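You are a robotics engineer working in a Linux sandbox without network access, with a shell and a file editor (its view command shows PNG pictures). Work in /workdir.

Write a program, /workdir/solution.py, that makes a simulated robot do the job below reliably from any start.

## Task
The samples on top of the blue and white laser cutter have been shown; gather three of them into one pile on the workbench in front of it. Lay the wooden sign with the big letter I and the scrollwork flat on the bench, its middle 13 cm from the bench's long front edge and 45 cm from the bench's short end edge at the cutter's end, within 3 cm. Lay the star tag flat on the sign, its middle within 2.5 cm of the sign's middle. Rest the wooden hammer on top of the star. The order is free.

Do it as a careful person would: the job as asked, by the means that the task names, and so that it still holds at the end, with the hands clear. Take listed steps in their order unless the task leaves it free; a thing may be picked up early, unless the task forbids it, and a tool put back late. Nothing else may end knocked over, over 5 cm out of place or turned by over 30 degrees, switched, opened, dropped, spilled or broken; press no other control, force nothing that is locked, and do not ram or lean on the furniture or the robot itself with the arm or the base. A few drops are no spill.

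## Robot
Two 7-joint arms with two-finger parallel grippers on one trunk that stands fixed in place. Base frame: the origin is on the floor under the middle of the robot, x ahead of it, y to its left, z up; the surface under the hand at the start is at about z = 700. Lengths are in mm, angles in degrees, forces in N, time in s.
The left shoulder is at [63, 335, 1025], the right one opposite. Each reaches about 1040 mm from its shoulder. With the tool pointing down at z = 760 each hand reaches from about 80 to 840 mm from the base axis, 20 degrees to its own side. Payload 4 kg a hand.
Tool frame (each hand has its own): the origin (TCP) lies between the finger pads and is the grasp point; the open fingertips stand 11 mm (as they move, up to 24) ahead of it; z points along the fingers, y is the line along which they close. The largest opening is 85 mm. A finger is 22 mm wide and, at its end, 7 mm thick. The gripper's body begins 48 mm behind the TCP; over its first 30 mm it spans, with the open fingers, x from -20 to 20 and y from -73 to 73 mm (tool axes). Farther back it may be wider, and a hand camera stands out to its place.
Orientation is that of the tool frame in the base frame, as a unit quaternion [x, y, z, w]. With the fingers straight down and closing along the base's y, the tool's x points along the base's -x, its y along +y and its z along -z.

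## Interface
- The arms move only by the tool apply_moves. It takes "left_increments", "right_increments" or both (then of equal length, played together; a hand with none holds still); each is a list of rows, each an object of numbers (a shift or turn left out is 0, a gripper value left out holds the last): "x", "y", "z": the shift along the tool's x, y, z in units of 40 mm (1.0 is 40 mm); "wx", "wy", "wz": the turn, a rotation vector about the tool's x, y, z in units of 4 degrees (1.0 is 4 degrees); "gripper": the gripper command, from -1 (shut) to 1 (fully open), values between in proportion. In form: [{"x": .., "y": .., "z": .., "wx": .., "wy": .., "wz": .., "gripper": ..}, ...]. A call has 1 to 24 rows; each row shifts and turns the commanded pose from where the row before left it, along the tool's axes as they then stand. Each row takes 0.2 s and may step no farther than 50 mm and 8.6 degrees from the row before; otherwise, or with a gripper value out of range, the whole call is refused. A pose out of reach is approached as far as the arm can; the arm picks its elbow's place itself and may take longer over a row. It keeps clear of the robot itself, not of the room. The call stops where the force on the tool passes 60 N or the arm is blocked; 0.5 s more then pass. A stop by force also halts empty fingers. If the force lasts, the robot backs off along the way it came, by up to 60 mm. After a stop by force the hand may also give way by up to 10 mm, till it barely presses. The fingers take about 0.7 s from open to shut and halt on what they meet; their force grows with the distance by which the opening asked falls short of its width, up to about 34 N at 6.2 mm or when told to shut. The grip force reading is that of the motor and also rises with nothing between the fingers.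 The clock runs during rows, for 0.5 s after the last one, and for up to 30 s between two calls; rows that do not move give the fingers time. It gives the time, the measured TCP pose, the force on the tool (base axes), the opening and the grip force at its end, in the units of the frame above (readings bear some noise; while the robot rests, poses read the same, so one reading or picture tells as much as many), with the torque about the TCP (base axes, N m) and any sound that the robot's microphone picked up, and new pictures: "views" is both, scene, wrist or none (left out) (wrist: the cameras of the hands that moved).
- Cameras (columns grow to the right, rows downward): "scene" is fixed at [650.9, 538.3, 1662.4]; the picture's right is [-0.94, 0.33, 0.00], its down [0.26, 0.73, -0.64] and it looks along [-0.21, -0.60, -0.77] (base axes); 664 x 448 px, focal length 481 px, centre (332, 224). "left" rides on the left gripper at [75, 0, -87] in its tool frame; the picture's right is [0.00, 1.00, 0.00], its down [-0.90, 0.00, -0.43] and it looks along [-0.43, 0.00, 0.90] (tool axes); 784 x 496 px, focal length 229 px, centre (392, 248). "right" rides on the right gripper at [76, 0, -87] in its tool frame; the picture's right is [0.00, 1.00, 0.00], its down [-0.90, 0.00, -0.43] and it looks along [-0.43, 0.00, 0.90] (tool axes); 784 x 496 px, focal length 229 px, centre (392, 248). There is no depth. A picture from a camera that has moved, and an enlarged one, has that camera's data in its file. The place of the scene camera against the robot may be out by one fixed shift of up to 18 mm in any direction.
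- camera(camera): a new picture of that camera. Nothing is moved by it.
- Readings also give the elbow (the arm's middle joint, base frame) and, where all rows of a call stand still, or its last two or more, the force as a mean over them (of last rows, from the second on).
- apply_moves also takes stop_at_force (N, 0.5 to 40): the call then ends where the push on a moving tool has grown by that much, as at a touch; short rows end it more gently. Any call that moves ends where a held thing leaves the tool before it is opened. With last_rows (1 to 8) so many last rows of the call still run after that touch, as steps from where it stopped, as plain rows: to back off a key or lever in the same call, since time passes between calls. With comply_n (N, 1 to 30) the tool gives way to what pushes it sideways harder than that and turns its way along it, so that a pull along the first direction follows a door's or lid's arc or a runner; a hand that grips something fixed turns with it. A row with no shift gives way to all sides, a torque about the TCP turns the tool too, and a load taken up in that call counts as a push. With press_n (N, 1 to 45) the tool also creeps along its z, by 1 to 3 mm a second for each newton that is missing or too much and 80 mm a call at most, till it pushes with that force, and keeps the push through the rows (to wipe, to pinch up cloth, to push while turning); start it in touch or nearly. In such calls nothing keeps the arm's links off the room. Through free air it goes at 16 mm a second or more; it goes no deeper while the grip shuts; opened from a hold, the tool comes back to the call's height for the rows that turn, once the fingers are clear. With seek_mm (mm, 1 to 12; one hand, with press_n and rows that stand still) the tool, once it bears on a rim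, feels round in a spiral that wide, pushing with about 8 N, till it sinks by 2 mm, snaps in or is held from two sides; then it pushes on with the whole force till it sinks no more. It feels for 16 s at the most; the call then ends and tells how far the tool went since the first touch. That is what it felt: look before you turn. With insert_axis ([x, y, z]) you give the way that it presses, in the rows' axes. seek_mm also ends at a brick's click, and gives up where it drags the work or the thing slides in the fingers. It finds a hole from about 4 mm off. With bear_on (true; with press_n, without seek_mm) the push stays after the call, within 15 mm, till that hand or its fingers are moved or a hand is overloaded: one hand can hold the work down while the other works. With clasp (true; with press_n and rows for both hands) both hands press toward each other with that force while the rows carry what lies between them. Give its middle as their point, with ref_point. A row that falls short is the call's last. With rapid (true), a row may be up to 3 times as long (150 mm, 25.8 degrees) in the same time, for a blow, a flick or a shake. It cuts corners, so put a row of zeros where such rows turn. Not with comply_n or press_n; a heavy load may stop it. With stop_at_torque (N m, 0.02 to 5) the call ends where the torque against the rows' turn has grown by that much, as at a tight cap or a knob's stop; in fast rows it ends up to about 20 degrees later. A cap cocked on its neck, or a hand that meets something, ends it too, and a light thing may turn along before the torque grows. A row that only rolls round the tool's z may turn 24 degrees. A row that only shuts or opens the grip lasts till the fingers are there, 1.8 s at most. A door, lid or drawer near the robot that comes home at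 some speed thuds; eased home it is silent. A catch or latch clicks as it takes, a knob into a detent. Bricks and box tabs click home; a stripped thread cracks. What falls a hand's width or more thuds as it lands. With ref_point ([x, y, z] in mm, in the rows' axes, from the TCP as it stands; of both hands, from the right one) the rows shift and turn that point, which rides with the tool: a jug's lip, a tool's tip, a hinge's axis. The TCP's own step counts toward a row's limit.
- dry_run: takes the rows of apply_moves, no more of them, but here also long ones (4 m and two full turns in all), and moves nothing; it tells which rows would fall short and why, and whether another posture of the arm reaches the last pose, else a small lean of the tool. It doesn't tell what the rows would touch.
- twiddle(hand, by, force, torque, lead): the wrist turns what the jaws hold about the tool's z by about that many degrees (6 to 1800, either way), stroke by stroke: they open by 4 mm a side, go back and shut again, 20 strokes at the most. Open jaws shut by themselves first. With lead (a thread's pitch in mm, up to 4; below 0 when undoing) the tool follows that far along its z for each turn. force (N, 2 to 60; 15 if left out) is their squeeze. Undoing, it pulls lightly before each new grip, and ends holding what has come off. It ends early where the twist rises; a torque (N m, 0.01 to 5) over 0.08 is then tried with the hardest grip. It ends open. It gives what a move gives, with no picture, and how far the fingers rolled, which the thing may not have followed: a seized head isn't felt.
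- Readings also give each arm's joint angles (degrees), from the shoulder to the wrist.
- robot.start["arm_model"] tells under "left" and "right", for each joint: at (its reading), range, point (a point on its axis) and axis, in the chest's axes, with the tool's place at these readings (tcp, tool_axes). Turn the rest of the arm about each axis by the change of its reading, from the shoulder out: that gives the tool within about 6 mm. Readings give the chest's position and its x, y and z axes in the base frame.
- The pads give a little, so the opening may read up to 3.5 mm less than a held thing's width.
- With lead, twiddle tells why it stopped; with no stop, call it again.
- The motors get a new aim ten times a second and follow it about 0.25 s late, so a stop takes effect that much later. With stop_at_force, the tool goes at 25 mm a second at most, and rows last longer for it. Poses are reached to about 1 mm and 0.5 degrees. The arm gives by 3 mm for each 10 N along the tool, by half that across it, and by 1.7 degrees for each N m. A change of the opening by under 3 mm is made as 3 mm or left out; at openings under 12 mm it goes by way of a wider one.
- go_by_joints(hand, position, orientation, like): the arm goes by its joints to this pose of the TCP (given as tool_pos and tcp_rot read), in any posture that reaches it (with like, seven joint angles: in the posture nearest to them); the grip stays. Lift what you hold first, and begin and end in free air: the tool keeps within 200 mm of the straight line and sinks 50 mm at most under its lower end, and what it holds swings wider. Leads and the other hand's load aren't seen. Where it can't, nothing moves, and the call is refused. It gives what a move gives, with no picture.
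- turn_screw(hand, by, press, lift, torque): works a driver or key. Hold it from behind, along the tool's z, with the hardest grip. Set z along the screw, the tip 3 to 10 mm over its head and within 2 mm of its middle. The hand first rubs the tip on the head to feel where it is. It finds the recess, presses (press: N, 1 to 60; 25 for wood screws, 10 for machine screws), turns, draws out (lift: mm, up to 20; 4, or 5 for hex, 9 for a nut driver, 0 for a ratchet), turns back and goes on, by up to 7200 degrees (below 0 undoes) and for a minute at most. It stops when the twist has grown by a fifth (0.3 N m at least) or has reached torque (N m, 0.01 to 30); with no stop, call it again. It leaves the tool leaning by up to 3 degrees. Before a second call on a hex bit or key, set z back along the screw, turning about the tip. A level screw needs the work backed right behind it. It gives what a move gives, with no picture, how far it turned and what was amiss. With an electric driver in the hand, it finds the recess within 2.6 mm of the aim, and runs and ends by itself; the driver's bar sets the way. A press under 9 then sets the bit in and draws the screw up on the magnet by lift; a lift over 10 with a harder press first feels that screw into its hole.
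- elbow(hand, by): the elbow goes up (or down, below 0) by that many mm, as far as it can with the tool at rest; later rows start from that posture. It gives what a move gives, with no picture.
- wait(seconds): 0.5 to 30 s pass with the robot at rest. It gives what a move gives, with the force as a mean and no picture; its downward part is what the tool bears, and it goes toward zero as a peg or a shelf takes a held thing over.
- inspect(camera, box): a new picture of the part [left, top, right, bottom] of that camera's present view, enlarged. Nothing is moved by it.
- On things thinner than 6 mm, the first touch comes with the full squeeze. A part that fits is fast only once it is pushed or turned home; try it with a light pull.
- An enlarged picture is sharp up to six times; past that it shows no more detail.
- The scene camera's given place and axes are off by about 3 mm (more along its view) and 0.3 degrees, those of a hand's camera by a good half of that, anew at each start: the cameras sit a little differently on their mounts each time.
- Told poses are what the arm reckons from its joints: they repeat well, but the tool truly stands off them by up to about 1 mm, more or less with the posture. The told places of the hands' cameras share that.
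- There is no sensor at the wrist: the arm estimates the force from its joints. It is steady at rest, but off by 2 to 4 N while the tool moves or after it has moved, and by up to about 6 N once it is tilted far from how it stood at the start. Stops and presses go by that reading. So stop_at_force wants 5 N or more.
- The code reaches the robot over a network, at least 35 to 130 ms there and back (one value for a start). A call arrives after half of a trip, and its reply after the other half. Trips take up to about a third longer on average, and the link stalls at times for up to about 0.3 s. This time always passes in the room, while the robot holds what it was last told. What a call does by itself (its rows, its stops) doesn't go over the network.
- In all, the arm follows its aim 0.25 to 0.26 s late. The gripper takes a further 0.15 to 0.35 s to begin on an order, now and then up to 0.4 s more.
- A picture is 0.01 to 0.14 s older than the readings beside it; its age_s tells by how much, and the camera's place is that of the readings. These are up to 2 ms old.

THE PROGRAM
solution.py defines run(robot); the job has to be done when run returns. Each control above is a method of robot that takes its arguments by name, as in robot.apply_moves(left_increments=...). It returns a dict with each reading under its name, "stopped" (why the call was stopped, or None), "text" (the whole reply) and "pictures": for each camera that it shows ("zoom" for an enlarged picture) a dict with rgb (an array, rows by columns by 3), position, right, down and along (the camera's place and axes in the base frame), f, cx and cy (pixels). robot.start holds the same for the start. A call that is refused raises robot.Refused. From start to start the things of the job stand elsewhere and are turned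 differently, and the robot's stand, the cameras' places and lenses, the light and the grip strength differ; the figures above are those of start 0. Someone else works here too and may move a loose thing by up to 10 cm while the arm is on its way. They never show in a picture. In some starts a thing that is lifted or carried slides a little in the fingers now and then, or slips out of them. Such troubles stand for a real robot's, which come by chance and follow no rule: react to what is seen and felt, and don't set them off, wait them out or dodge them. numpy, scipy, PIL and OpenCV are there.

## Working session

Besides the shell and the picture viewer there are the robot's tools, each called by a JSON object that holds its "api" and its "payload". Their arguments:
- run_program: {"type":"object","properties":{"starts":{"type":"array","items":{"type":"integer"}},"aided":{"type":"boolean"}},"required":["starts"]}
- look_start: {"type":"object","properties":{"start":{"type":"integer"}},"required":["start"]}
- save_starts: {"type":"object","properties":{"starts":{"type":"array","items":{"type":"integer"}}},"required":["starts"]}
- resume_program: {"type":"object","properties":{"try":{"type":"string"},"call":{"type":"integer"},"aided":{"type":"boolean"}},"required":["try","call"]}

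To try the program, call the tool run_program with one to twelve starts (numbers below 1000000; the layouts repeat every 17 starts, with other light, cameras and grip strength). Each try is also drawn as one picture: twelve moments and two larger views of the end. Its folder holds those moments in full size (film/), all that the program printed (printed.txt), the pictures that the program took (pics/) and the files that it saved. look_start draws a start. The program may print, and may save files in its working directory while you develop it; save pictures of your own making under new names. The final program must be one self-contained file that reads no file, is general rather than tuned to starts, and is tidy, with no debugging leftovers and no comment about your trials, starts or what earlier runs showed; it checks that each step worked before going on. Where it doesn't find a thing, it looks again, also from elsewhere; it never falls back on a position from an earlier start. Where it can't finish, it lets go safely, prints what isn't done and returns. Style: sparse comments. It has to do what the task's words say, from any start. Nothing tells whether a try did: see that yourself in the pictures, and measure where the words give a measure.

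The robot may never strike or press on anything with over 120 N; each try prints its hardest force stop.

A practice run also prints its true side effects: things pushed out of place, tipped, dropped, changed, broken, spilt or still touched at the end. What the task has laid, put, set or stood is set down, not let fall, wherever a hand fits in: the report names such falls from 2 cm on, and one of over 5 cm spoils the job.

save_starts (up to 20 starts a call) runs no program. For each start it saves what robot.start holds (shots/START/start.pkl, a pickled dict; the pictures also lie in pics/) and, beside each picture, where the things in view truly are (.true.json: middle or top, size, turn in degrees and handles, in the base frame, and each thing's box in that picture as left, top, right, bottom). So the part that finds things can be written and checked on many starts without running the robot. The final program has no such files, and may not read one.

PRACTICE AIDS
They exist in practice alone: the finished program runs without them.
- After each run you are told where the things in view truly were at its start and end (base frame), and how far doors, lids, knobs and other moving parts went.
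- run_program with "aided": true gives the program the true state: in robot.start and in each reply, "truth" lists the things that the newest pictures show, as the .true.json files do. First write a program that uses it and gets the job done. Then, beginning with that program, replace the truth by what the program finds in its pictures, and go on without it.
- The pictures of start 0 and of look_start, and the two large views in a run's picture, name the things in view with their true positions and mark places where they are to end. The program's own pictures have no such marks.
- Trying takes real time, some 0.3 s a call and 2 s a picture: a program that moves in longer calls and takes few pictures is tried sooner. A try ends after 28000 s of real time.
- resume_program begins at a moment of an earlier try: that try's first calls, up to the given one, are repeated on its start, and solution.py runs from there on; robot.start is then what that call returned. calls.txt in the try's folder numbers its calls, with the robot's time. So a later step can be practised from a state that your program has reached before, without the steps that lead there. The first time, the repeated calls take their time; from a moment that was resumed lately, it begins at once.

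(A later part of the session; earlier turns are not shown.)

View /workdir/view/m0.png

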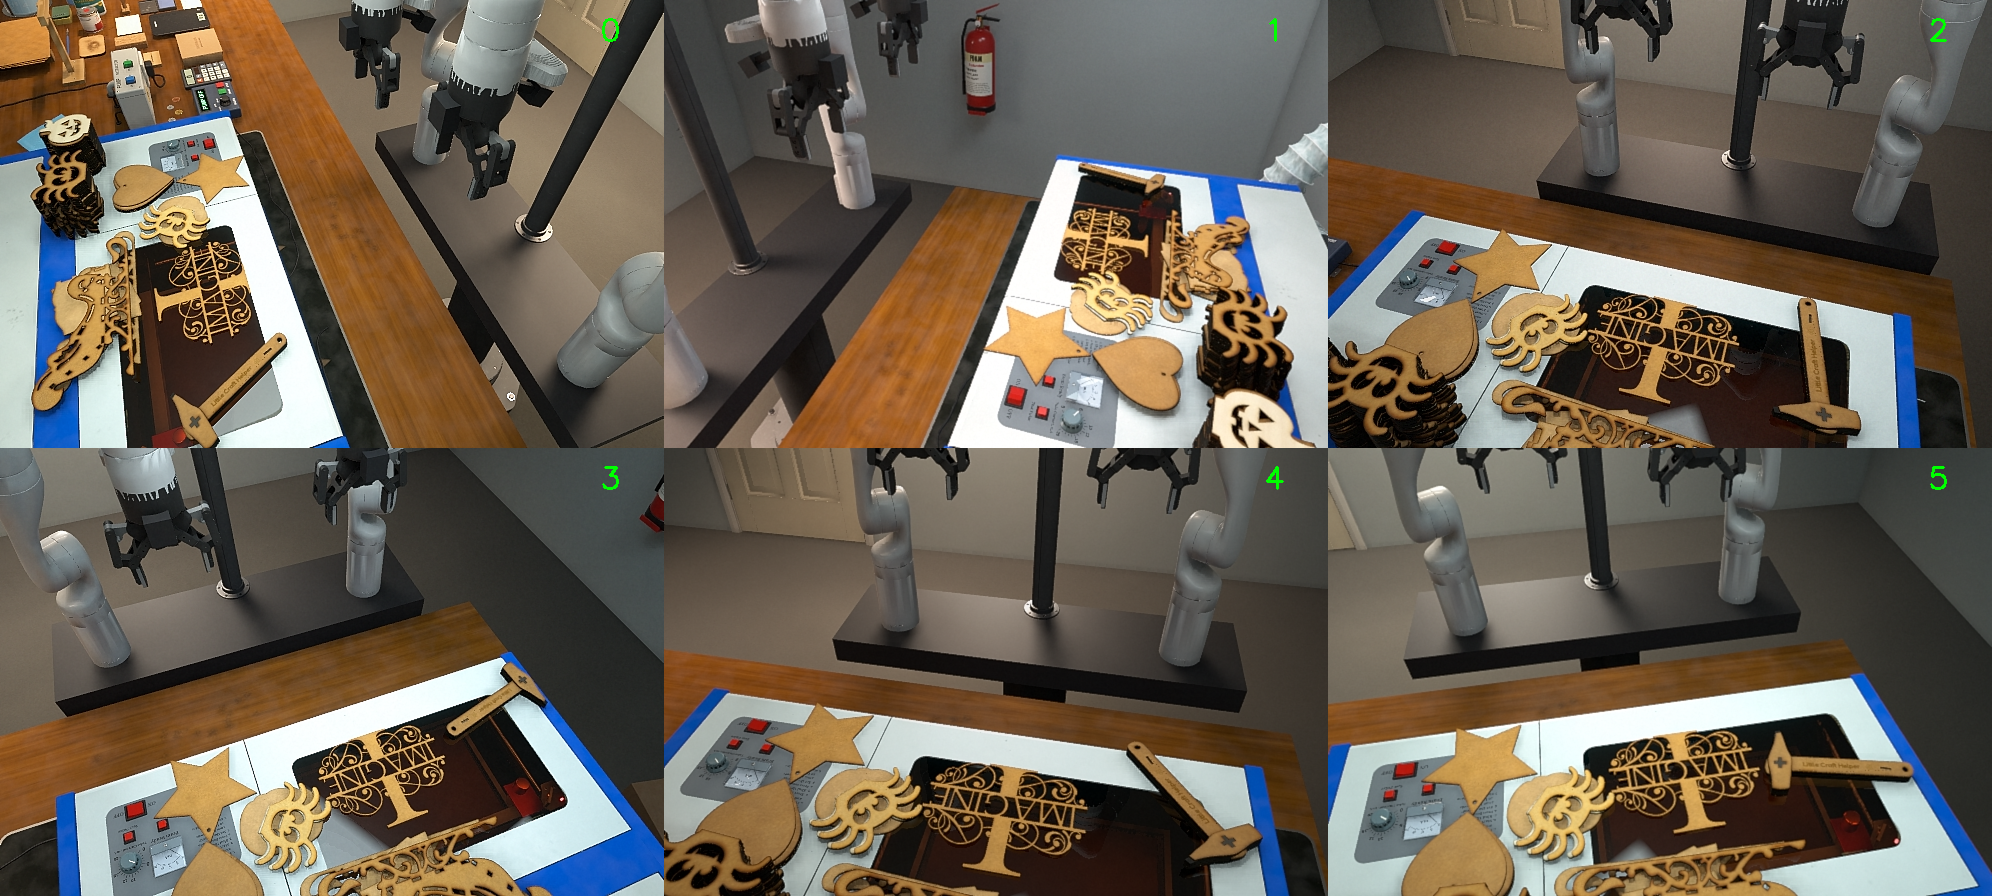

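View /workdir/view/m1.png

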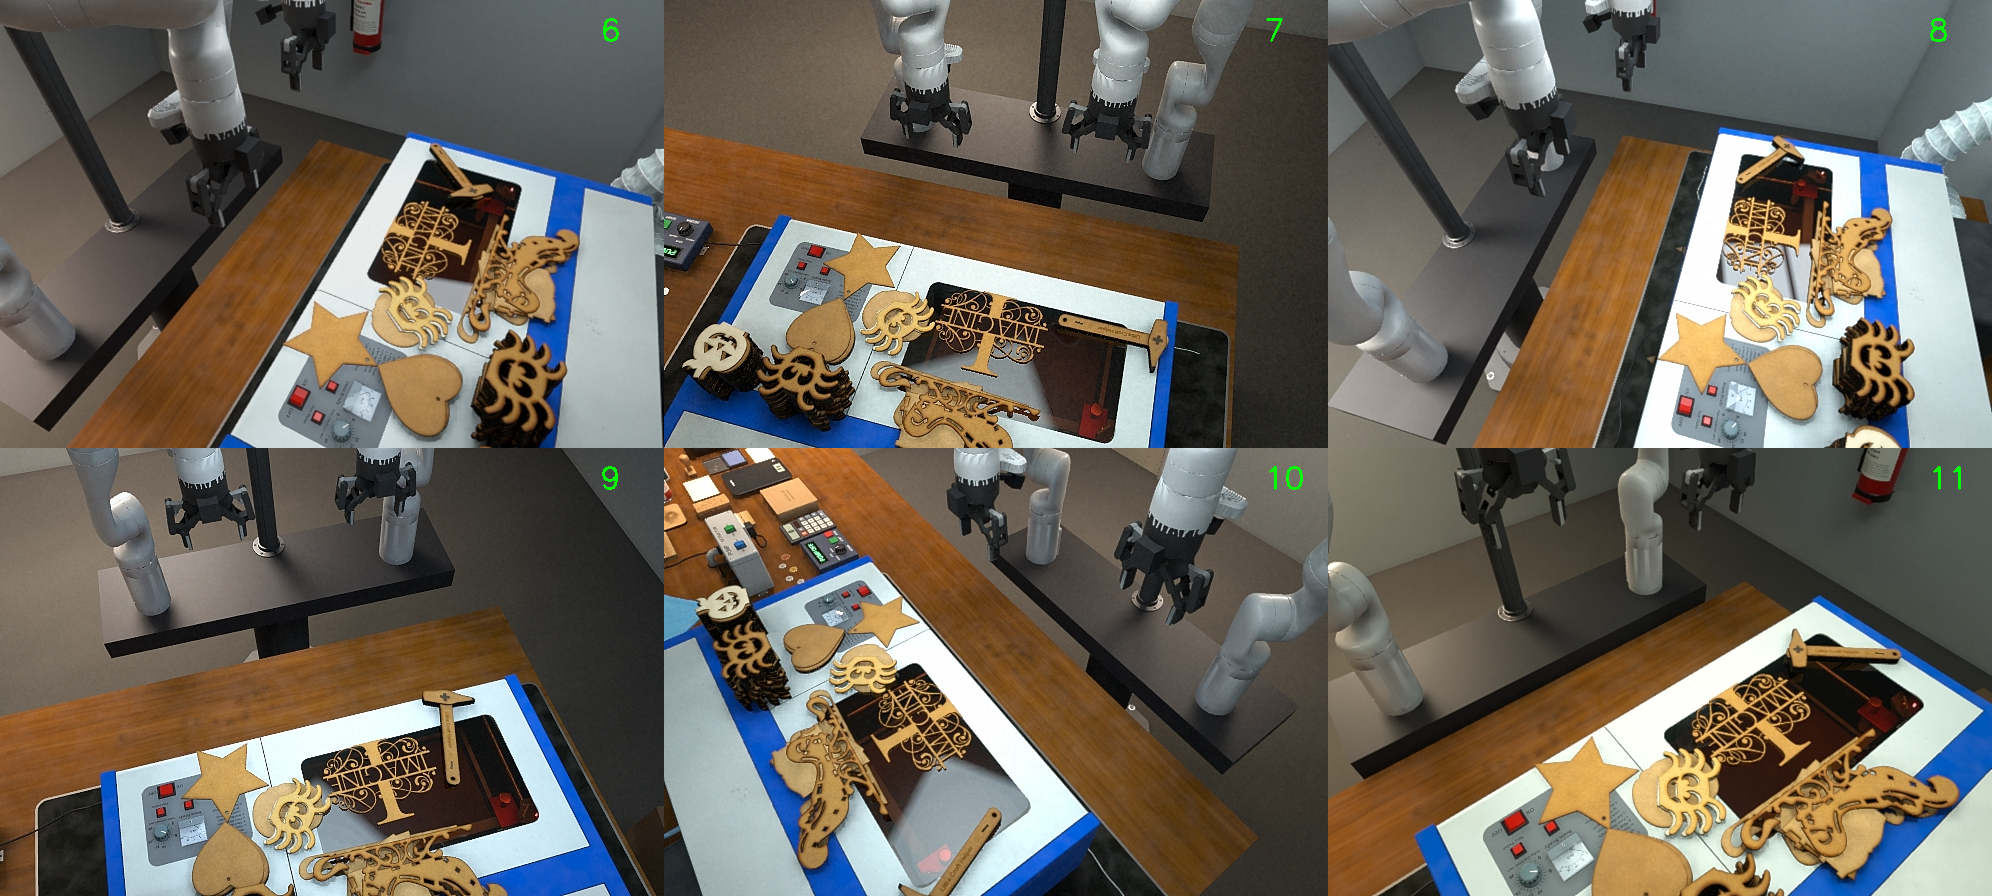

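View /workdir/view/m2.png

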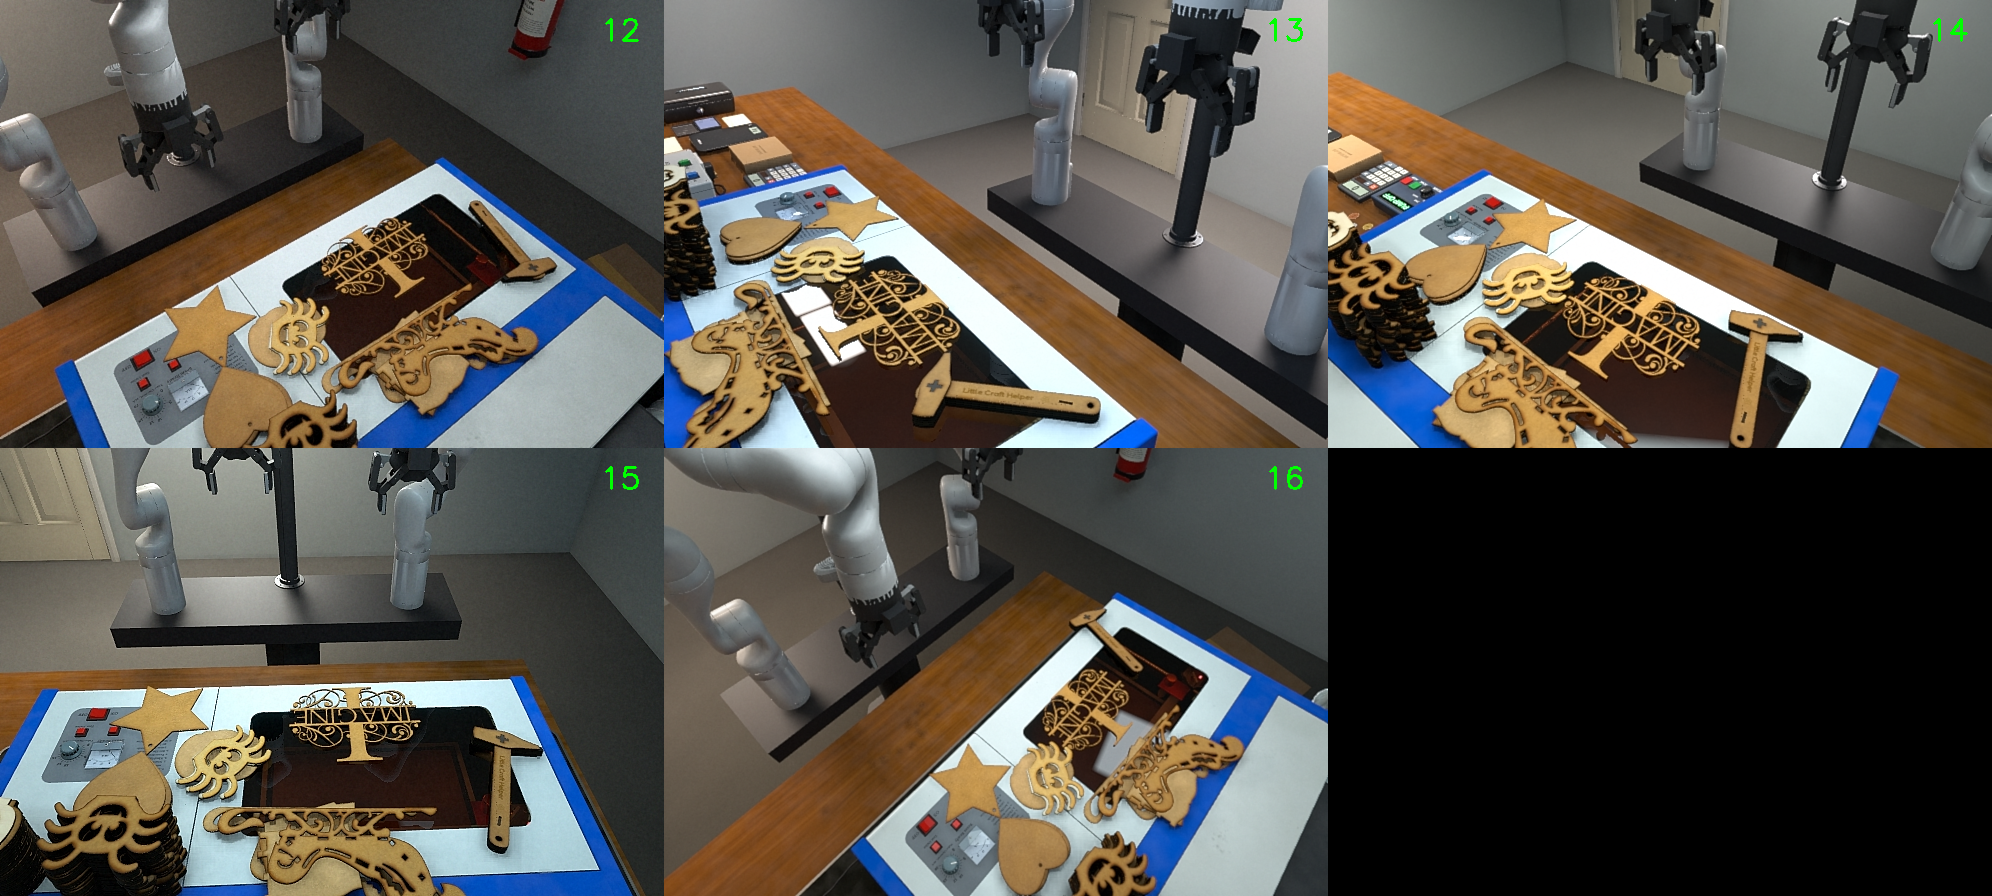

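```bash
cd /workdir; cat > dev/base.py <<'E'
import numpy as np, cv2, pickle
from scipy.spatial.transform import Rotation as Rot

def tool(yaw, lean=0.0, toward=None):
    """yaw: azimuth of the tool's x (camera side). lean: fingers point toward azimuth `toward`."""
    a=np.radians(yaw)
    x=np.array([np.cos(a),np.sin(a),0]); z=np.array([0,0,-1.0]); R=np.column_stack([x,np.cross(z,x),z])
    b=np.radians(yaw if toward is None else toward)
    return Rot.from_rotvec(np.radians(lean)*np.array([np.sin(b),-np.cos(b),0])).as_matrix()@R

class Arm:
    def __init__(s,robot,side):
        s.r=robot; s.side=side; s.last=robot.start
    @property
    def p(s): return np.array(s.last[s.side+'_tool_pos'],float)
    @property
    def R(s): return Rot.from_quat(s.last[s.side+'_tcp_rot']).as_matrix()
    def show(s,tag=''):
        l=s.last; d=s.side
        print(tag,'t',l['t'],'p',l[d+'_tool_pos'],'F',l[d+'_wrist_force'],'M',l[d+'_moment'],'w',l[d+'_gripper_width'],'g',l[d+'_grasp_force'],'q',l[d+'_joint angles'],'stop',l['stopped'])
    def rows(s,rows,**k):
        for i in range(0,len(rows),24):
            s.last=s.r.apply_moves(**{s.side+'_increments':rows[i:i+24]},**k)
            if s.last['stopped']: break
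        return s.last
    def plan(s,p,R=None,step=35,turn=7,grip=None):
        p0,R0=s.p,s.R
        R=R0 if R is None else R
        rv=Rot.from_matrix(R0.T@R).as_rotvec()
        n=max(1,int(np.ceil(max(np.linalg.norm(p-p0)/step,np.degrees(np.linalg.norm(rv))/turn))))
        out=[]
        for i in range(n):
            Ri=R0@Rot.from_rotvec(rv*i/n).as_matrix()
            d=Ri.T@(np.array(p)-p0)/n/40; w=np.degrees(rv)/n/4
            row=dict(zip(('x','y','z','wx','wy','wz'),map(float,[*d,*w])))
            if grip is not None: row['gripper']=grip
            out.append(row)
        return out
    def go(s,p,R=None,step=35,turn=7,grip=None,**k):
        return s.rows(s.plan(np.array(p,float),R,step,turn,grip),**k)
    def grip(s,w,**k):
        return s.rows([{'gripper':float(np.clip(w/42.5-1,-1,1))}],**k)
E
cat dev/base.py > solution.py; cat >> solution.py <<'E'

def run(robot):
    L=Arm(robot,'left'); Rr=Arm(robot,'right')
    out={}
    def snap(name,cam,box=None):
        r=robot.camera(camera=cam) if box is None else robot.inspect(camera=cam,box=box)
        out[name]=r
        print(name,list(r.keys()),r['text'][:300],{k:{a:(b.shape if a=='rgb' else b) for a,b in v.items()} for k,v in r['pictures'].items()})
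    print(robot.dry_run(left_increments=L.plan(np.array([770,49,975.]),tool(180),100,30))['text'])
    L.go([480,150,1180],tool(-90)); L.show()
    L.go([650,49,1120],tool(0,25.5)); L.show()
    print(L.last['text'])
    snap('sign0','left')
    snap('sign1','left',[292,180,492,316])
    L.go([690,49,1020],tool(0,25.5)); L.show()
    snap('sign2','left')
    snap('sign3','left',[232,120,552,320])
    L.go([640,221,1090],tool(0,25.5)); L.show()
    snap('ham0','left')
    snap('ham1','left',[262,150,522,320])
    Rr.last=L.last
    Rr.go([480,-200,1180],tool(90)); Rr.show()
    Rr.go([600,-224,1060],tool(0,25.5)); Rr.show()
    snap('star0','right')
    snap('star1','right',[272,140,512,320])
    pickle.dump(out,open('snaps.pkl','wb'))
E
```

```text
(no output)
```

{"api": "run_program", "payload": {"starts": [0], "aided": true}}

```text
start 0: the program ran to its end; ended at 17 s after 15 calls; force stops 0; side effects: none; picture: runs/002_start0/film.png
truly, at the start (base frame, mm): monogram sign middle [719.0, 49.0, 951.0], turned -90.0 degrees; bench front top [360.0, -620.0, 700.0], turned -90.0 degrees; star tag middle [651.0, -224.0, 951.0], turned -90.0 degrees; wooden hammer middle [700.0, 221.0, 959.0], turned 29.0 degrees; laser power switch middle [640.0, -323.0, 952.0], turned to 11.0 degrees (shut -11.0, open 11.0); beam ready key middle [677.0, -289.0, 954.0], slid to -0.0 (shut 0.0, open 3.0); pumpkin tag middle [740.0, -125.0, 951.0], turned -90.0 degrees; spider cutout middle [748.0, -109.0, 957.0], turned -36.0 degrees; spider cutout middle [747.0, -113.0, 954.0], turned -38.0 degrees
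truly, at the end (base frame, mm): monogram sign middle [719.0, 49.0, 951.0], turned -90.0 degrees; bench front top [360.0, -620.0, 700.0], turned -90.0 degrees; star tag middle [651.0, -224.0, 951.0], turned -90.0 degrees; wooden hammer middle [700.0, 221.0, 959.0], turned 29.0 degrees; beam ready key middle [677.0, -289.0, 954.0], slid to -0.0 (shut 0.0, open 3.0); laser power switch middle [640.0, -323.0, 952.0], turned to 11.0 degrees (shut -11.0, open 11.0); ammeter needle middle [720.0, -281.0, 953.0], turned to 0.0 degrees (shut 0.0, open 84.0); test pulse key middle [677.0, -337.0, 954.0], slid to -0.0 (shut 0.0, open 3.0); tube current knob middle [715.0, -339.0, 959.0], turned to 81.0 degrees (shut 0.0, open 270.0); pumpkin tag middle [740.0, -125.0, 951.0], turned -90.0 degrees; laser lid middle [722.0, 103.0, 945.0], turned to -0.0 degrees (shut 0.0, open 100.0); spider cutout middle [747.0, -113.0, 954.0], turned -38.0 degrees; spider cutout middle [748.0, -109.0, 957.0], turned -36.0 degrees; heart tag middle [787.0, -242.0, 960.0], turned -90.0 degrees; heart tag middle [789.0, -236.0, 957.0], turned -87.0 degrees; heart tag middle [789.0, -236.0, 954.0], turned -87.0 degrees
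truly, parts that move: laser power switch turns from -11 (shut) to 11 (open) degrees: 11 at the start, 11 to 11 on the way, 11 at the end; beam ready key slides from 0 (shut) to 3 (open) mm: -0 at the start, -0 to -0 on the way, -0 at the end; laser lid turns from 0 (shut) to 100 (open) degrees: -0 at the start, -0 to -0 on the way, -0 at the end; tube current knob turns from 0 (shut) to 270 (open) degrees: 81 at the start, 81 to 81 on the way, 81 at the end; test pulse key slides from 0 (shut) to 3 (open) mm: -0 at the start, -0 to -0 on the way, -0 at the end; ammeter needle turns from 0 (shut) to 84 (open) degrees: 0 at the start, 0 to 0 on the way, 0 at the end
21]), 'down': array([-1.    , -0.002 , -0.0013]), 'along': array([ 0.0013,  0.0021, -1.    ]), 'f': 228.7, 'cx': 392.0, 'cy': 248.0, 'age_s': 0.03, 'rgb': (496, 784, 3)}}
sign3 ['stopped', 'text', '2.45 times; it has an f, cx and cy of its own', 'truth', 'pictures'] 2.45 times; it has an f, cx and cy of its own {'zoom': {'position': array([ 719.6,   50.2, 1131.6]), 'right': array([ 0.002 , -1.    , -0.0025]), 'down': array([-1.e+00, -2.e-03, -5.e-04]), 'along': array([ 5.0e-04,  2.5e-03, -1.0e+00]), 'f': 560.3, 'cx': 392.0, 'cy': 316.6, 'age_s': 0.023, 'rgb': (496, 784, 3)}}
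 t 10.0 p [640.5, 221.3, 1088.6] F [-0.3, 1.8, -2.9] M [-0.33, -0.25, 0.09] w 85.1 g 0.0 q [33.8, 22.0, 30.8, 79.2, -9.5, 56.3, -3.9] stop None
ham0 ['stopped', 'text', 'taken', 'truth', 'pictures'] taken {'left': {'position': array([ 670.5,  222.1, 1200.5]), 'right': array([ 0.0013, -1.    , -0.    ]), 'down': array([-1.    , -0.0013, -0.0011]), 'along': array([ 0.0011,  0.    , -1.    ]), 'f': 228.7, 'cx': 392.0, 'cy': 248.0, 'age_s': 0.042, 'rgb': (496, 784, 3)}}
ham1 ['stopped', 'text', '2.92 times; it has an f, cx and cy of its own', 'truth', 'pictures'] 2.92 times; it has an f, cx and cy of its own {'zoom': {'position': array([ 670.5,  222.1, 1200.7]), 'right': array([ 1.6e-03, -1.0e+00, -3.0e-04]), 'down': array([-1.    , -0.0017, -0.0013]), 'along': array([ 1.3e-03,  3.0e-04, -1.0e+00]), 'f': 667.2, 'cx': 392.0, 'cy': 285.9, 'age_s': 0.035, 'rgb': (496, 784, 3)}}
 t 13.3 p [480.6, -199.9, 1179.4] F [0.9, 0.6, -0.4] M [-0.19, 0.3, 0.04] w 85.1 g 0.0 q [27.0, 18.6, 16.3, 59.8, -5.2, 102.5, 77.4] stop None
 t 16.6 p [599.9, -224.4, 1060.7] F [0.5, 0.2, -0.1] M [-0.12, 0.1, 0.12] w 85.1 g 0.1 q [40.6, 17.8, 35.5, 91.0, -8.4, 49.1, -4.7] stop None
star0 ['stopped', 'text', 'taken', 'truth', 'pictures'] taken {'right': {'position': array([ 630.9, -224.7, 1172.1]), 'right': array([-1.2e-03, -1.0e+00,  2.0e-04]), 'down': array([-1.    ,  0.0012, -0.0017]), 'along': array([ 1.7e-03, -3.0e-04, -1.0e+00]), 'f': 228.7, 'cx': 392.0, 'cy': 248.0, 'age_s': 0.051, 'rgb': (496, 784, 3)}}
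star1 ['stopped', 'text', '2.76 times; it has an f, cx and cy of its own', 'truth', 'pictures'] 2.76 times; it has an f, cx and cy of its own {'zoom': {'position': array([ 630.9, -224.5, 1172. ]), 'right': array([-8.e-04, -1.e+00,  2.e-04]), 'down': array([-1.0e+00,  8.0e-04, -1.7e-03]), 'along': array([ 1.7e-03, -3.0e-04, -1.0e+00]), 'f': 630.2, 'cx': 392.0, 'cy': 297.6, 'age_s': 0.035, 'rgb': (496, 784, 3)}}
```

```bash
cd /workdir; ls runs/002_start0 runs/002_start0/pics; cut -c1-260 runs/002_start0/printed.txt | head -30; cat runs/002_start0/calls.txt | cut -c1-200
```

```text
runs/002_start0:
calls.txt
film
film.png
pics
printed.txt
snaps.pkl
solution.py

runs/002_start0/pics:
000_left.json
000_left.png
000_right.json
000_right.png
000_scene.json
000_scene.png
005_left.json
005_left.png
006_zoom.json
006_zoom.png
008_left.json
008_left.png
009_zoom.json
009_zoom.png
011_left.json
011_left.png
012_zoom.json
012_zoom.png
016_right.json
016_right.png
017_zoom.json
017_zoom.png
left hand would fall short: row 5, 6 (row 5: joint 4 at its end (1 is at the shoulder); short by 30.0 mm and 0.0 degrees; no clear posture reaches the last pose from here; it does with the tool turned by [0.0, -30.0, 0.0] degrees about the base axes)
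 t 3.2 p [480.4, 150.8, 1179.3] F [-1.1, -1.3, -1.9] M [-0.07, -0.09, 0.12] w 85.1 g 0.0 q [29.8, 21.1, 12.0, 55.9, -4.3, 103.5, 70.1] stop None
 t 6.7 p [649.7, 46.8, 1121.9] F [-0.1, 0.8, -1.3] M [-0.14, -0.12, 0.08] w 85.1 g 0.1 q [46.7, 33.1, 31.9, 55.8, -7.8, 70.8, -21.4] stop None
t: 6.7
left_tool_pos: [649.7, 46.8, 1121.9]
left_tcp_rot: [0.975, -0.003, 0.222, 0.002]
left_wrist_force: [-0.1, 0.8, -1.3]
left_moment: [-0.14, -0.12, 0.08]
left_gripper_width: 85.1
left_grasp_force: 0.1
left_joint angles: [46.7, 33.1, 31.9, 55.8, -7.8, 70.8, -21.4]
left_elbow: [224.0, 165.0, 1374.9]
right_tool_pos: [364.1, -95.9, 1183.5]
right_tcp_rot: [0.0, 1.0, 0.0, 0.0]
right_wrist_force: [-0.1, -0.6, -0.1]
right_moment: [0.12, 0.11, 0.05]
right_gripper_width: 85.1
right_grasp_force: 0.1
right_joint angles: [37.1, 10.2, -0.4, 69.9, 0.1, 100.0, 142.5]
right_elbow: [123.1, -289.1, 1438.9]
left joints allow a turn about the tool's z of: [210.0, -170.0]
chest position: [-0.0, -0.1, 1024.7]
chest axes: [[1.0, 0.0, 0.0], [0.0, 1.0, 0.0], [0.0, 0.0, 1.0]]
sign0 ['stopped', 'text', 'taken', 'truth', 'pictures'] taken {'left': {'position': array([ 679.2,   47.6, 1233.8]), 'right': array([-6.7e-03, -1.0e+00, -4.0e-04]), 'down': array([-1.    ,  0.0067, -0.0049]), 'along': array([ 4.9e-03,  4.0e-04, -1.0e+00]), 'f'
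sign1 ['stopped', 'text', '3.65 times; it has an f, cx and cy of its own', 'truth', 'pictures'] 3.65 times; it has an f, cx and cy of its own {'zoom': {'position': array([ 679.2,   47.7, 1233.9]), 'right': array([-6.2e-03, -1.0e+00, -5.0e-04]), 'down': array([
 t 8.2 p [689.9, 49.7, 1020.5] F [2.1, 0.4, -2.6] M [-0.27, -0.07, 0.19] w 85.1 g 0.0 q [44.4, 40.1, 31.6, 62.7, -11.5, 57.8, -19.5] stop None
sign2 ['stopped', 'text', 'taken', 'truth', 'pictures'] taken {'left': {'position': array([ 719.7,   50.3, 1132. ]), 'right': array([ 0.002 , -1.    , -0.0021]), 'down': array([-1.    , -0.002 , -0.0013]), 'along': array([ 0.0013,  0.0021, -1.    ]), 'f': 228.
sign3 ['stopped', 'text', '2.45 times; it has an f, cx and cy of its own', 'truth', 'pictures'] 2.45 times; it has an f, cx and cy of its own {'zoom': {'position': array([ 719.6,   50.2, 1131.6]), 'right': array([ 0.002 , -1.    , -0.0025]), 'down': array([-1.
 t 10.0 p [640.5, 221.3, 1088.6] F [-0.3, 1.8, -2.9] M [-0.33, -0.25, 0.09] w 85.1 g 0.0 q [33.8, 22.0, 30.8, 79.2, -9.5, 56.3, -3.9] stop None
ham0 ['stopped', 'text', 'taken', 'truth', 'pictures'] taken {'left': {'position': array([ 670.5,  222.1, 1200.5]), 'right': array([ 0.0013, -1.    , -0.    ]), 'down': array([-1.    , -0.0013, -0.0011]), 'along': array([ 0.0011,  0.    , -1.    ]), 'f': 228.7
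1 0.1 s dry_run
2 3.2 s apply_moves
3 6.7 s apply_moves
4 6.7 s camera
5 6.8 s inspect
6 8.2 s apply_moves
7 8.2 s camera
8 8.2 s inspect
9 10.0 s apply_moves
10 10.1 s camera
11 10.1 s inspect
12 13.3 s apply_moves
13 16.6 s apply_moves
14 16.7 s camera
15 16.7 s inspect
```

View /workdir/runs/002_start0/pics/005_left.png

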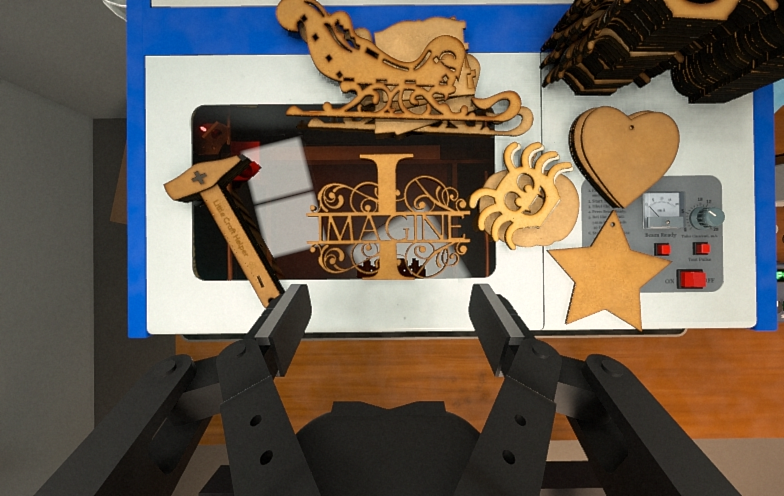

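View /workdir/runs/002_start0/pics/009_zoom.png

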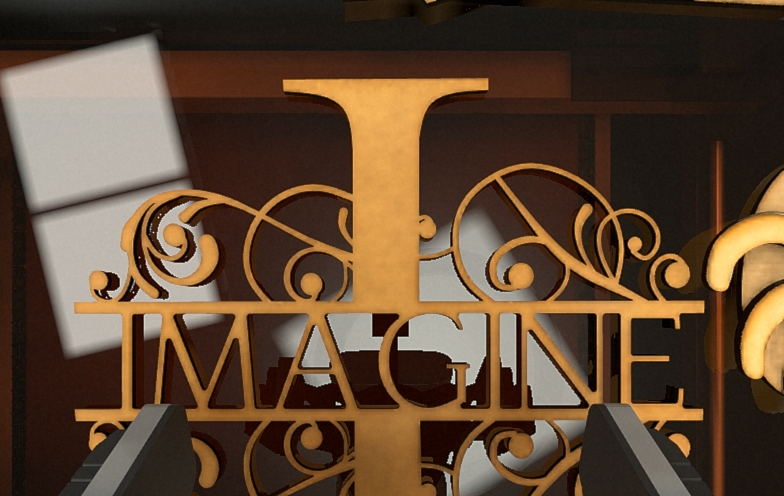

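View /workdir/runs/002_start0/pics/012_zoom.png

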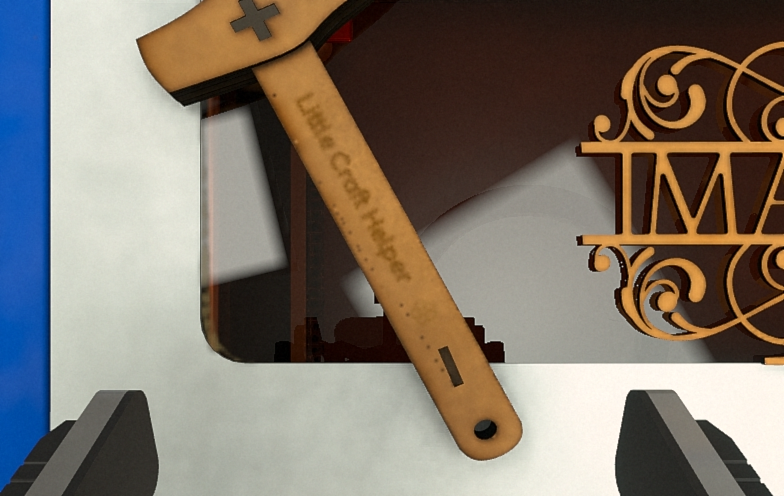

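View /workdir/runs/002_start0/pics/017_zoom.png

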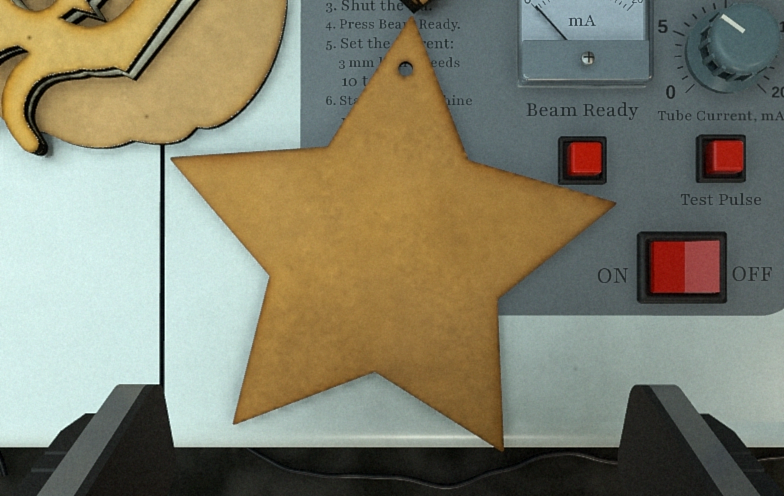

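```bash
cd /workdir; cat > dev/geo.py <<'E'
import numpy as np, cv2, json, pickle
def load(path):
    d=json.load(open(path.replace('.png','.json')))
    d={k:(np.array(v) if isinstance(v,list) else v) for k,v in d.items()}
    d['rgb']=cv2.imread(path)[:,:,::-1].copy(); return d
def project(pic,P):
    d=np.asarray(P,float)-pic['position']; w=d@pic['along']
    return np.stack([pic['cx']+pic['f']*(d@pic['right'])/w,pic['cy']+pic['f']*(d@pic['down'])/w],-1)
def back(pic,uv,z):
    uv=np.asarray(uv,float)
    d=pic['along']+((uv[...,0:1]-pic['cx'])*pic['right']+(uv[...,1:2]-pic['cy'])*pic['down'])/pic['f']
    return pic['position']+d*((z-pic['position'][2])/d[...,2:3])
def rect(pic,c,z,half,res):
    "up = +x, left = +y"
    n=int(2*half/res); g=(np.arange(n)-(n-1)/2)*res
    X,Y=np.meshgrid(c[0]-g,c[1]-g,indexing='ij')
    uv=project(pic,np.stack([X,Y,np.full_like(X,z)],-1)).astype(np.float32)-0.5
    return cv2.remap(pic['rgb'],uv[...,0],uv[...,1],cv2.INTER_CUBIC)
def grid(im,half,res,step=10):
    im=im.copy(); n=im.shape[0]
    for v in range(-int(half//step)*step,int(half)+1,step):
        p=int(round((n-1)/2-v/res))
        ov=im.copy(); cv2.line(ov,(p,0),(p,n),(0,255,255),1); cv2.line(ov,(0,p),(n,p),(0,255,255),1)
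        im=cv2.addWeighted(im,0.75,ov,0.25,0)
        cv2.putText(im,str(v),(p-10,12),0,0.35,(0,255,0),1); cv2.putText(im,str(v),(0,p+4),0,0.35,(0,255,0),1)
    return im
E
python3 - <<'E'
import sys; sys.path.insert(0,'dev')
from geo import *
p=load('runs/002_start0/pics/006_zoom.png')
cv2.imwrite('view/a.png',grid(rect(p,(719,49),953,110,0.2),110,0.2)[:,:,::-1])
p=load('runs/002_start0/pics/017_zoom.png')
V=np.array([[413,15],[467,158],[617,203],[498,298],[503,451],[374,372],[233,424],[269,275],[170,157],[329,146]])+0.5
P=back(p,V,953); c=P.mean(0); print(c); print(np.linalg.norm(P-c,axis=1), np.degrees(np.arctan2(*(P-c)[:,1::-1].T)))
print([np.linalg.norm(P[i]-P[(i+4)%10]) for i in (1,3,5,7,9)])
E
```

```text
[ 647.69430395 -223.12111456  953.        ]
[82.1742151  42.27945895 81.49136947 41.95050365 80.61506554 42.69489523
 80.83074094 42.03187432 82.14729129 41.40867324] [  -6.28805367  -40.98718727  -78.51445292 -113.55458642 -150.14206351
  173.73875802  138.41556827  101.9566895    66.81562965   29.26257566]
[np.float64(81.10245517824507), np.float64(79.98194809610135), np.float64(80.09551545821235), np.float64(79.94135841062877), np.float64(79.00936453648191)]
```

View /workdir/view/a.png

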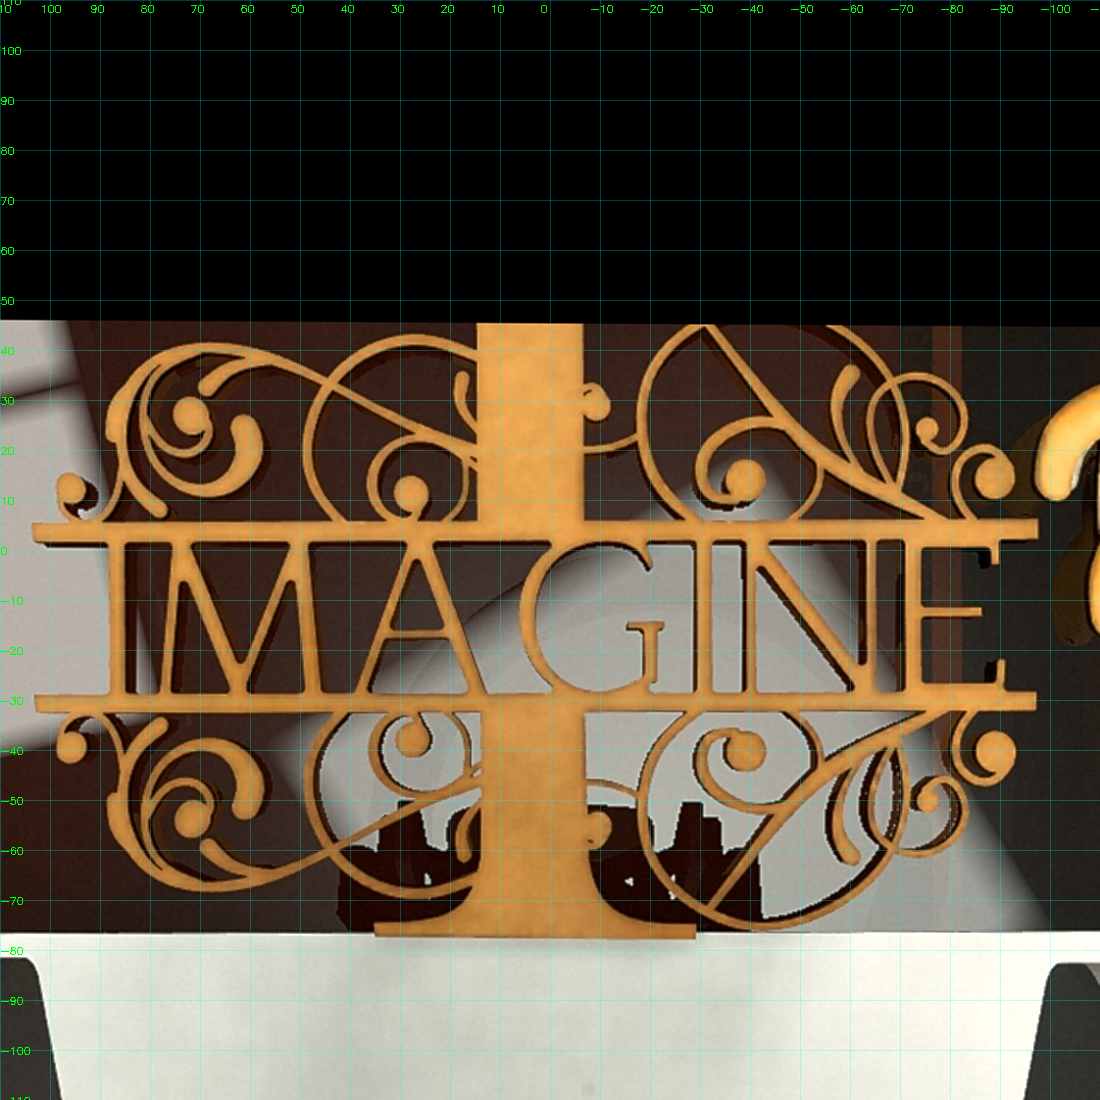

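```bash
cd /workdir; cat >> dev/base.py <<'E'

def ext(w): return np.sqrt(57**2-(w/2-5.5)**2)-32.3
def tcp_for(pt,R,w):
    "TCP that puts the lowest part of the fingertips at pt"
    x=-11*np.clip(R[2,0]*20,-1,1)
    return np.array(pt,float)-R@np.array([x,0,ext(w)])
def truth(r,name):
    return [(t['centre'],t['yaw'],t['tilt'],t['foot_top_z']) for t in r.get('truth',[]) if name in t['name']] if not isinstance(r.get('truth'),dict) else [(t['centre'],t['yaw'],t['tilt'],t['foot_top_z']) for t in r['truth']['things'] if name in t['name']]
def trial(A,name,pt,R,w0,w1,lift=30,back=0.8,shut=0):
    print('--- trial',name,pt,w0)
    p=tcp_for(pt,R,w0)
    A.go(p+[0,0,40],R,grip=w0/42.5-1); A.go(p+[0,0,8],R); A.go(p+[0,0,8],R); A.show('pre')
    A.go(p-[0,0,6],R,step=2,stop_at_force=5); A.show('touch')
    print('dz at touch',A.p-p)
    A.last=A.r.wait(seconds=0.5); A.show('wait')
    q=tcp_for(pt,R,w1); q[2]=A.p[2]+(q[2]-p[2])+back
    A.go(q,R); A.show('backed')
    A.grip(shut); A.rows([{}]*2,views='wrist'); A.show('shut'); print(truth(A.last,name))
    A.go(q+[0,0,lift],R,step=6,views='both'); A.show('lifted'); print(truth(A.last,name))
    A.go(q+[-40,0,lift],R); A.go(q+[0,0,lift+10],R,views='wrist'); A.show('shaken'); print(truth(A.last,name))
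    A.last=A.r.wait(seconds=8)
    A.go(q+[0,0,6],R,step=10,views='wrist'); A.show('low'); print(truth(A.last,name))
    A.go(q-[0,0,4],R,step=2,stop_at_force=5); A.show('down')
    A.grip(w0); A.go(q+[0,0,50],R,step=15,views='wrist'); A.show('away'); print(truth(A.last,name))
E
cat dev/base.py > solution.py; cat >> solution.py <<'E'

def run(robot):
    L=Arm(robot,'left'); Rr=Arm(robot,'right')
    L.go([480,150,1180],tool(-90))
    L.go([700,49,1100],tool(0,30)); L.show()
    trial(L,'sign',[719+50,49.8,950],tool(0,30),34,21)
    trial(L,'sign',[719+47,49.8,950],tool(0,20),34,21)
    L.go([600,200,1150],tool(0,20))
    Rr.last=L.last
    Rr.go([480,-200,1180],tool(90)); Rr.show()
    c=np.array([646,-222.5,950])
    a=np.radians(-6.3)
    u=np.array([np.cos(a),np.sin(a),0])
    Rr.go([600,-224,1060],tool(-6.3,0)); Rr.show()
    trial(Rr,'star',c+u*(34+4+11),tool(-6.3,0),56,44)
E
```

```text
(no output)
```

{"api": "run_program", "payload": {"starts": [0], "aided": true}}

```text
start 0: the program ran to its end; ended at 97 s after 53 calls; force stops 0; side effects: none; picture: runs/003_start0/film.png
truly, at the start (base frame, mm): monogram sign middle [719.0, 49.0, 951.0], turned -90.0 degrees; bench front top [360.0, -620.0, 700.0], turned -90.0 degrees; star tag middle [651.0, -224.0, 951.0], turned -90.0 degrees; wooden hammer middle [700.0, 221.0, 959.0], turned 29.0 degrees; laser power switch middle [640.0, -323.0, 952.0], turned to 11.0 degrees (shut -11.0, open 11.0); beam ready key middle [677.0, -289.0, 954.0], slid to -0.0 (shut 0.0, open 3.0); pumpkin tag middle [740.0, -125.0, 951.0], turned -90.0 degrees; spider cutout middle [748.0, -109.0, 957.0], turned -36.0 degrees; spider cutout middle [747.0, -113.0, 954.0], turned -38.0 degrees
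truly, at the end (base frame, mm): monogram sign middle [719.0, 50.0, 951.0], turned -89.0 degrees; bench front top [360.0, -620.0, 700.0], turned -90.0 degrees; star tag middle [609.0, -212.0, 951.0], turned -97.0 degrees; wooden hammer middle [700.0, 221.0, 959.0], turned 29.0 degrees; ammeter needle middle [720.0, -281.0, 953.0], turned to 0.0 degrees (shut 0.0, open 84.0); beam ready key middle [677.0, -289.0, 954.0], slid to -0.0 (shut 0.0, open 3.0); heart tag middle [787.0, -242.0, 960.0], turned -90.0 degrees; heart tag middle [789.0, -236.0, 957.0], turned -87.0 degrees; heart tag middle [789.0, -236.0, 954.0], turned -87.0 degrees; heart tag middle [790.0, -236.0, 951.0], turned -87.0 degrees; tube current knob middle [715.0, -339.0, 959.0], turned to 81.0 degrees (shut 0.0, open 270.0); test pulse key middle [677.0, -337.0, 954.0], slid to -0.0 (shut 0.0, open 3.0); pumpkin tag middle [740.0, -125.0, 951.0], turned -90.0 degrees; laser power switch middle [640.0, -323.0, 952.0], turned to 11.0 degrees (shut -11.0, open 11.0); spider cutout middle [747.0, -113.0, 954.0], turned -38.0 degrees; spider cutout middle [748.0, -109.0, 957.0], turned -36.0 degrees
truly, parts that move: laser power switch turns from -11 (shut) to 11 (open) degrees: 11 at the start, 11 to 11 on the way, 11 at the end; beam ready key slides from 0 (shut) to 3 (open) mm: -0 at the start, -0 to -0 on the way, -0 at the end; laser lid turns from 0 (shut) to 100 (open) degrees: -0 at the start, -0 to -0 on the way, -0 at the end; ammeter needle turns from 0 (shut) to 84 (open) degrees: 0 at the start, 0 to 0 on the way, 0 at the end; test pulse key slides from 0 (shut) to 3 (open) mm: -0 at the start, -0 to -0 on the way, -0 at the end; tube current knob turns from 0 (shut) to 270 (open)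 degrees: 81 at the start, 81 to 81 on the way, 81 at the end
50.0, 951.0], -89.0, 0, [950.0, 953.0])]
 t 65.6 p [480.5, -200.1, 1180.0] F [0.4, 0.4, 0.1] M [-0.22, 0.27, 0.03] w 85.1 g 0.1 q [27.0, 18.6, 16.2, 59.8, -5.1, 102.5, 77.3] stop None
 t 68.9 p [600.4, -223.7, 1059.2] F [-0.2, -0.7, 0.1] M [0.13, 0.13, 0.05] w 85.1 g 0.1 q [27.9, 36.5, 36.8, 57.4, -21.0, 92.0, -3.9] stop None
--- trial star [ 694.70408682 -227.87698124  950.        ] 56
pre t 71.9 p [694.7, -228.1, 978.6] F [0.5, 1.2, -0.4] M [-0.24, 0.13, 0.05] w 56.4 g 0.0 q [18.8, 52.8, 32.9, 39.2, -25.8, 92.8, -5.0] stop None
touch t 74.2 p [695.0, -227.9, 969.6] F [0.3, 0.6, 0.6] M [-0.06, 0.16, 0.18] w 56.4 g 0.9 q [19.1, 52.8, 32.7, 40.9, -25.5, 91.1, -4.7] stop stopped in row 8 (right hand): the force on the tool changed by as much as was asked; the commanded pose now lies on the row's line, as far along as the tool got
dz at touch [ 0.29591318 -0.02301876 -0.47127075]
wait t 75.3 p [695.1, -228.1, 969.6] F [0.5, 0.8, 0.0] M [-0.11, 0.14, 0.17] w 56.4 g 0.1 q [19.1, 52.8, 32.7, 40.9, -25.6, 91.0, -4.7] stop None
backed t 76.0 p [695.0, -227.2, 972.4] F [0.8, 1.1, -1.2] M [-0.18, 0.11, -0.04] w 56.4 g 0.0 q [19.1, 52.8, 32.7, 40.5, -25.5, 91.4, -4.9] stop None
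shut t 78.5 p [695.0, -227.4, 973.6] F [0.5, 1.0, 2.0] M [-0.18, 0.16, -0.09] w 0.0 g 27.4 q [19.1, 52.7, 32.7, 40.5, -25.5, 91.5, -4.8] stop None
[([609.0, -212.0, 951.0], -97.0, 0, [950.0, 953.0])]
lifted t 80.1 p [694.6, -228.5, 1001.4] F [0.6, 0.3, -0.1] M [-0.06, 0.08, -0.03] w 0.0 g 26.9 q [17.9, 52.5, 32.4, 35.2, -25.4, 96.3, -6.1] stop None
[([609.0, -212.0, 951.0], -97.0, 0, [950.0, 953.0])]
shaken t 82.1 p [695.0, -226.8, 1012.2] F [-0.2, -0.2, -0.3] M [-0.15, -0.06, -0.04] w 0.0 g 27.5 q [16.9, 52.8, 31.5, 32.0, -25.1, 98.9, -6.9] stop None
[([609.0, -212.0, 951.0], -97.0, 0, [950.0, 953.0])]
low t 92.0 p [694.5, -227.8, 979.2] F [0.7, 1.0, 0.4] M [-0.15, 0.22, 0.12] w 0.0 g 27.7 q [18.7, 52.1, 31.3, 40.2, -24.3, 91.6, -5.3] stop None
[([609.0, -212.0, 951.0], -97.0, 0, [950.0, 953.0])]
down t 93.9 p [694.5, -228.5, 973.8] F [0.2, 0.2, 0.8] M [-0.01, 0.16, 0.1] w 0.0 g 27.5 q [18.7, 52.5, 31.3, 40.4, -24.1, 91.4, -5.3] stop stopped in row 6 (right hand): the force on the tool changed by as much as was asked; the commanded pose now lies on the row's line, as far along as the tool got
away t 96.5 p [694.5, -228.0, 1022.1] F [-0.7, -0.1, -0.1] M [0.02, -0.07, 0.0] w 56.4 g 0.1 q [16.5, 52.8, 30.7, 29.9, -24.1, 100.5, -7.7] stop None
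[([609.0, -212.0, 951.0], -97.0, 0, [950.0, 953.0])]
```

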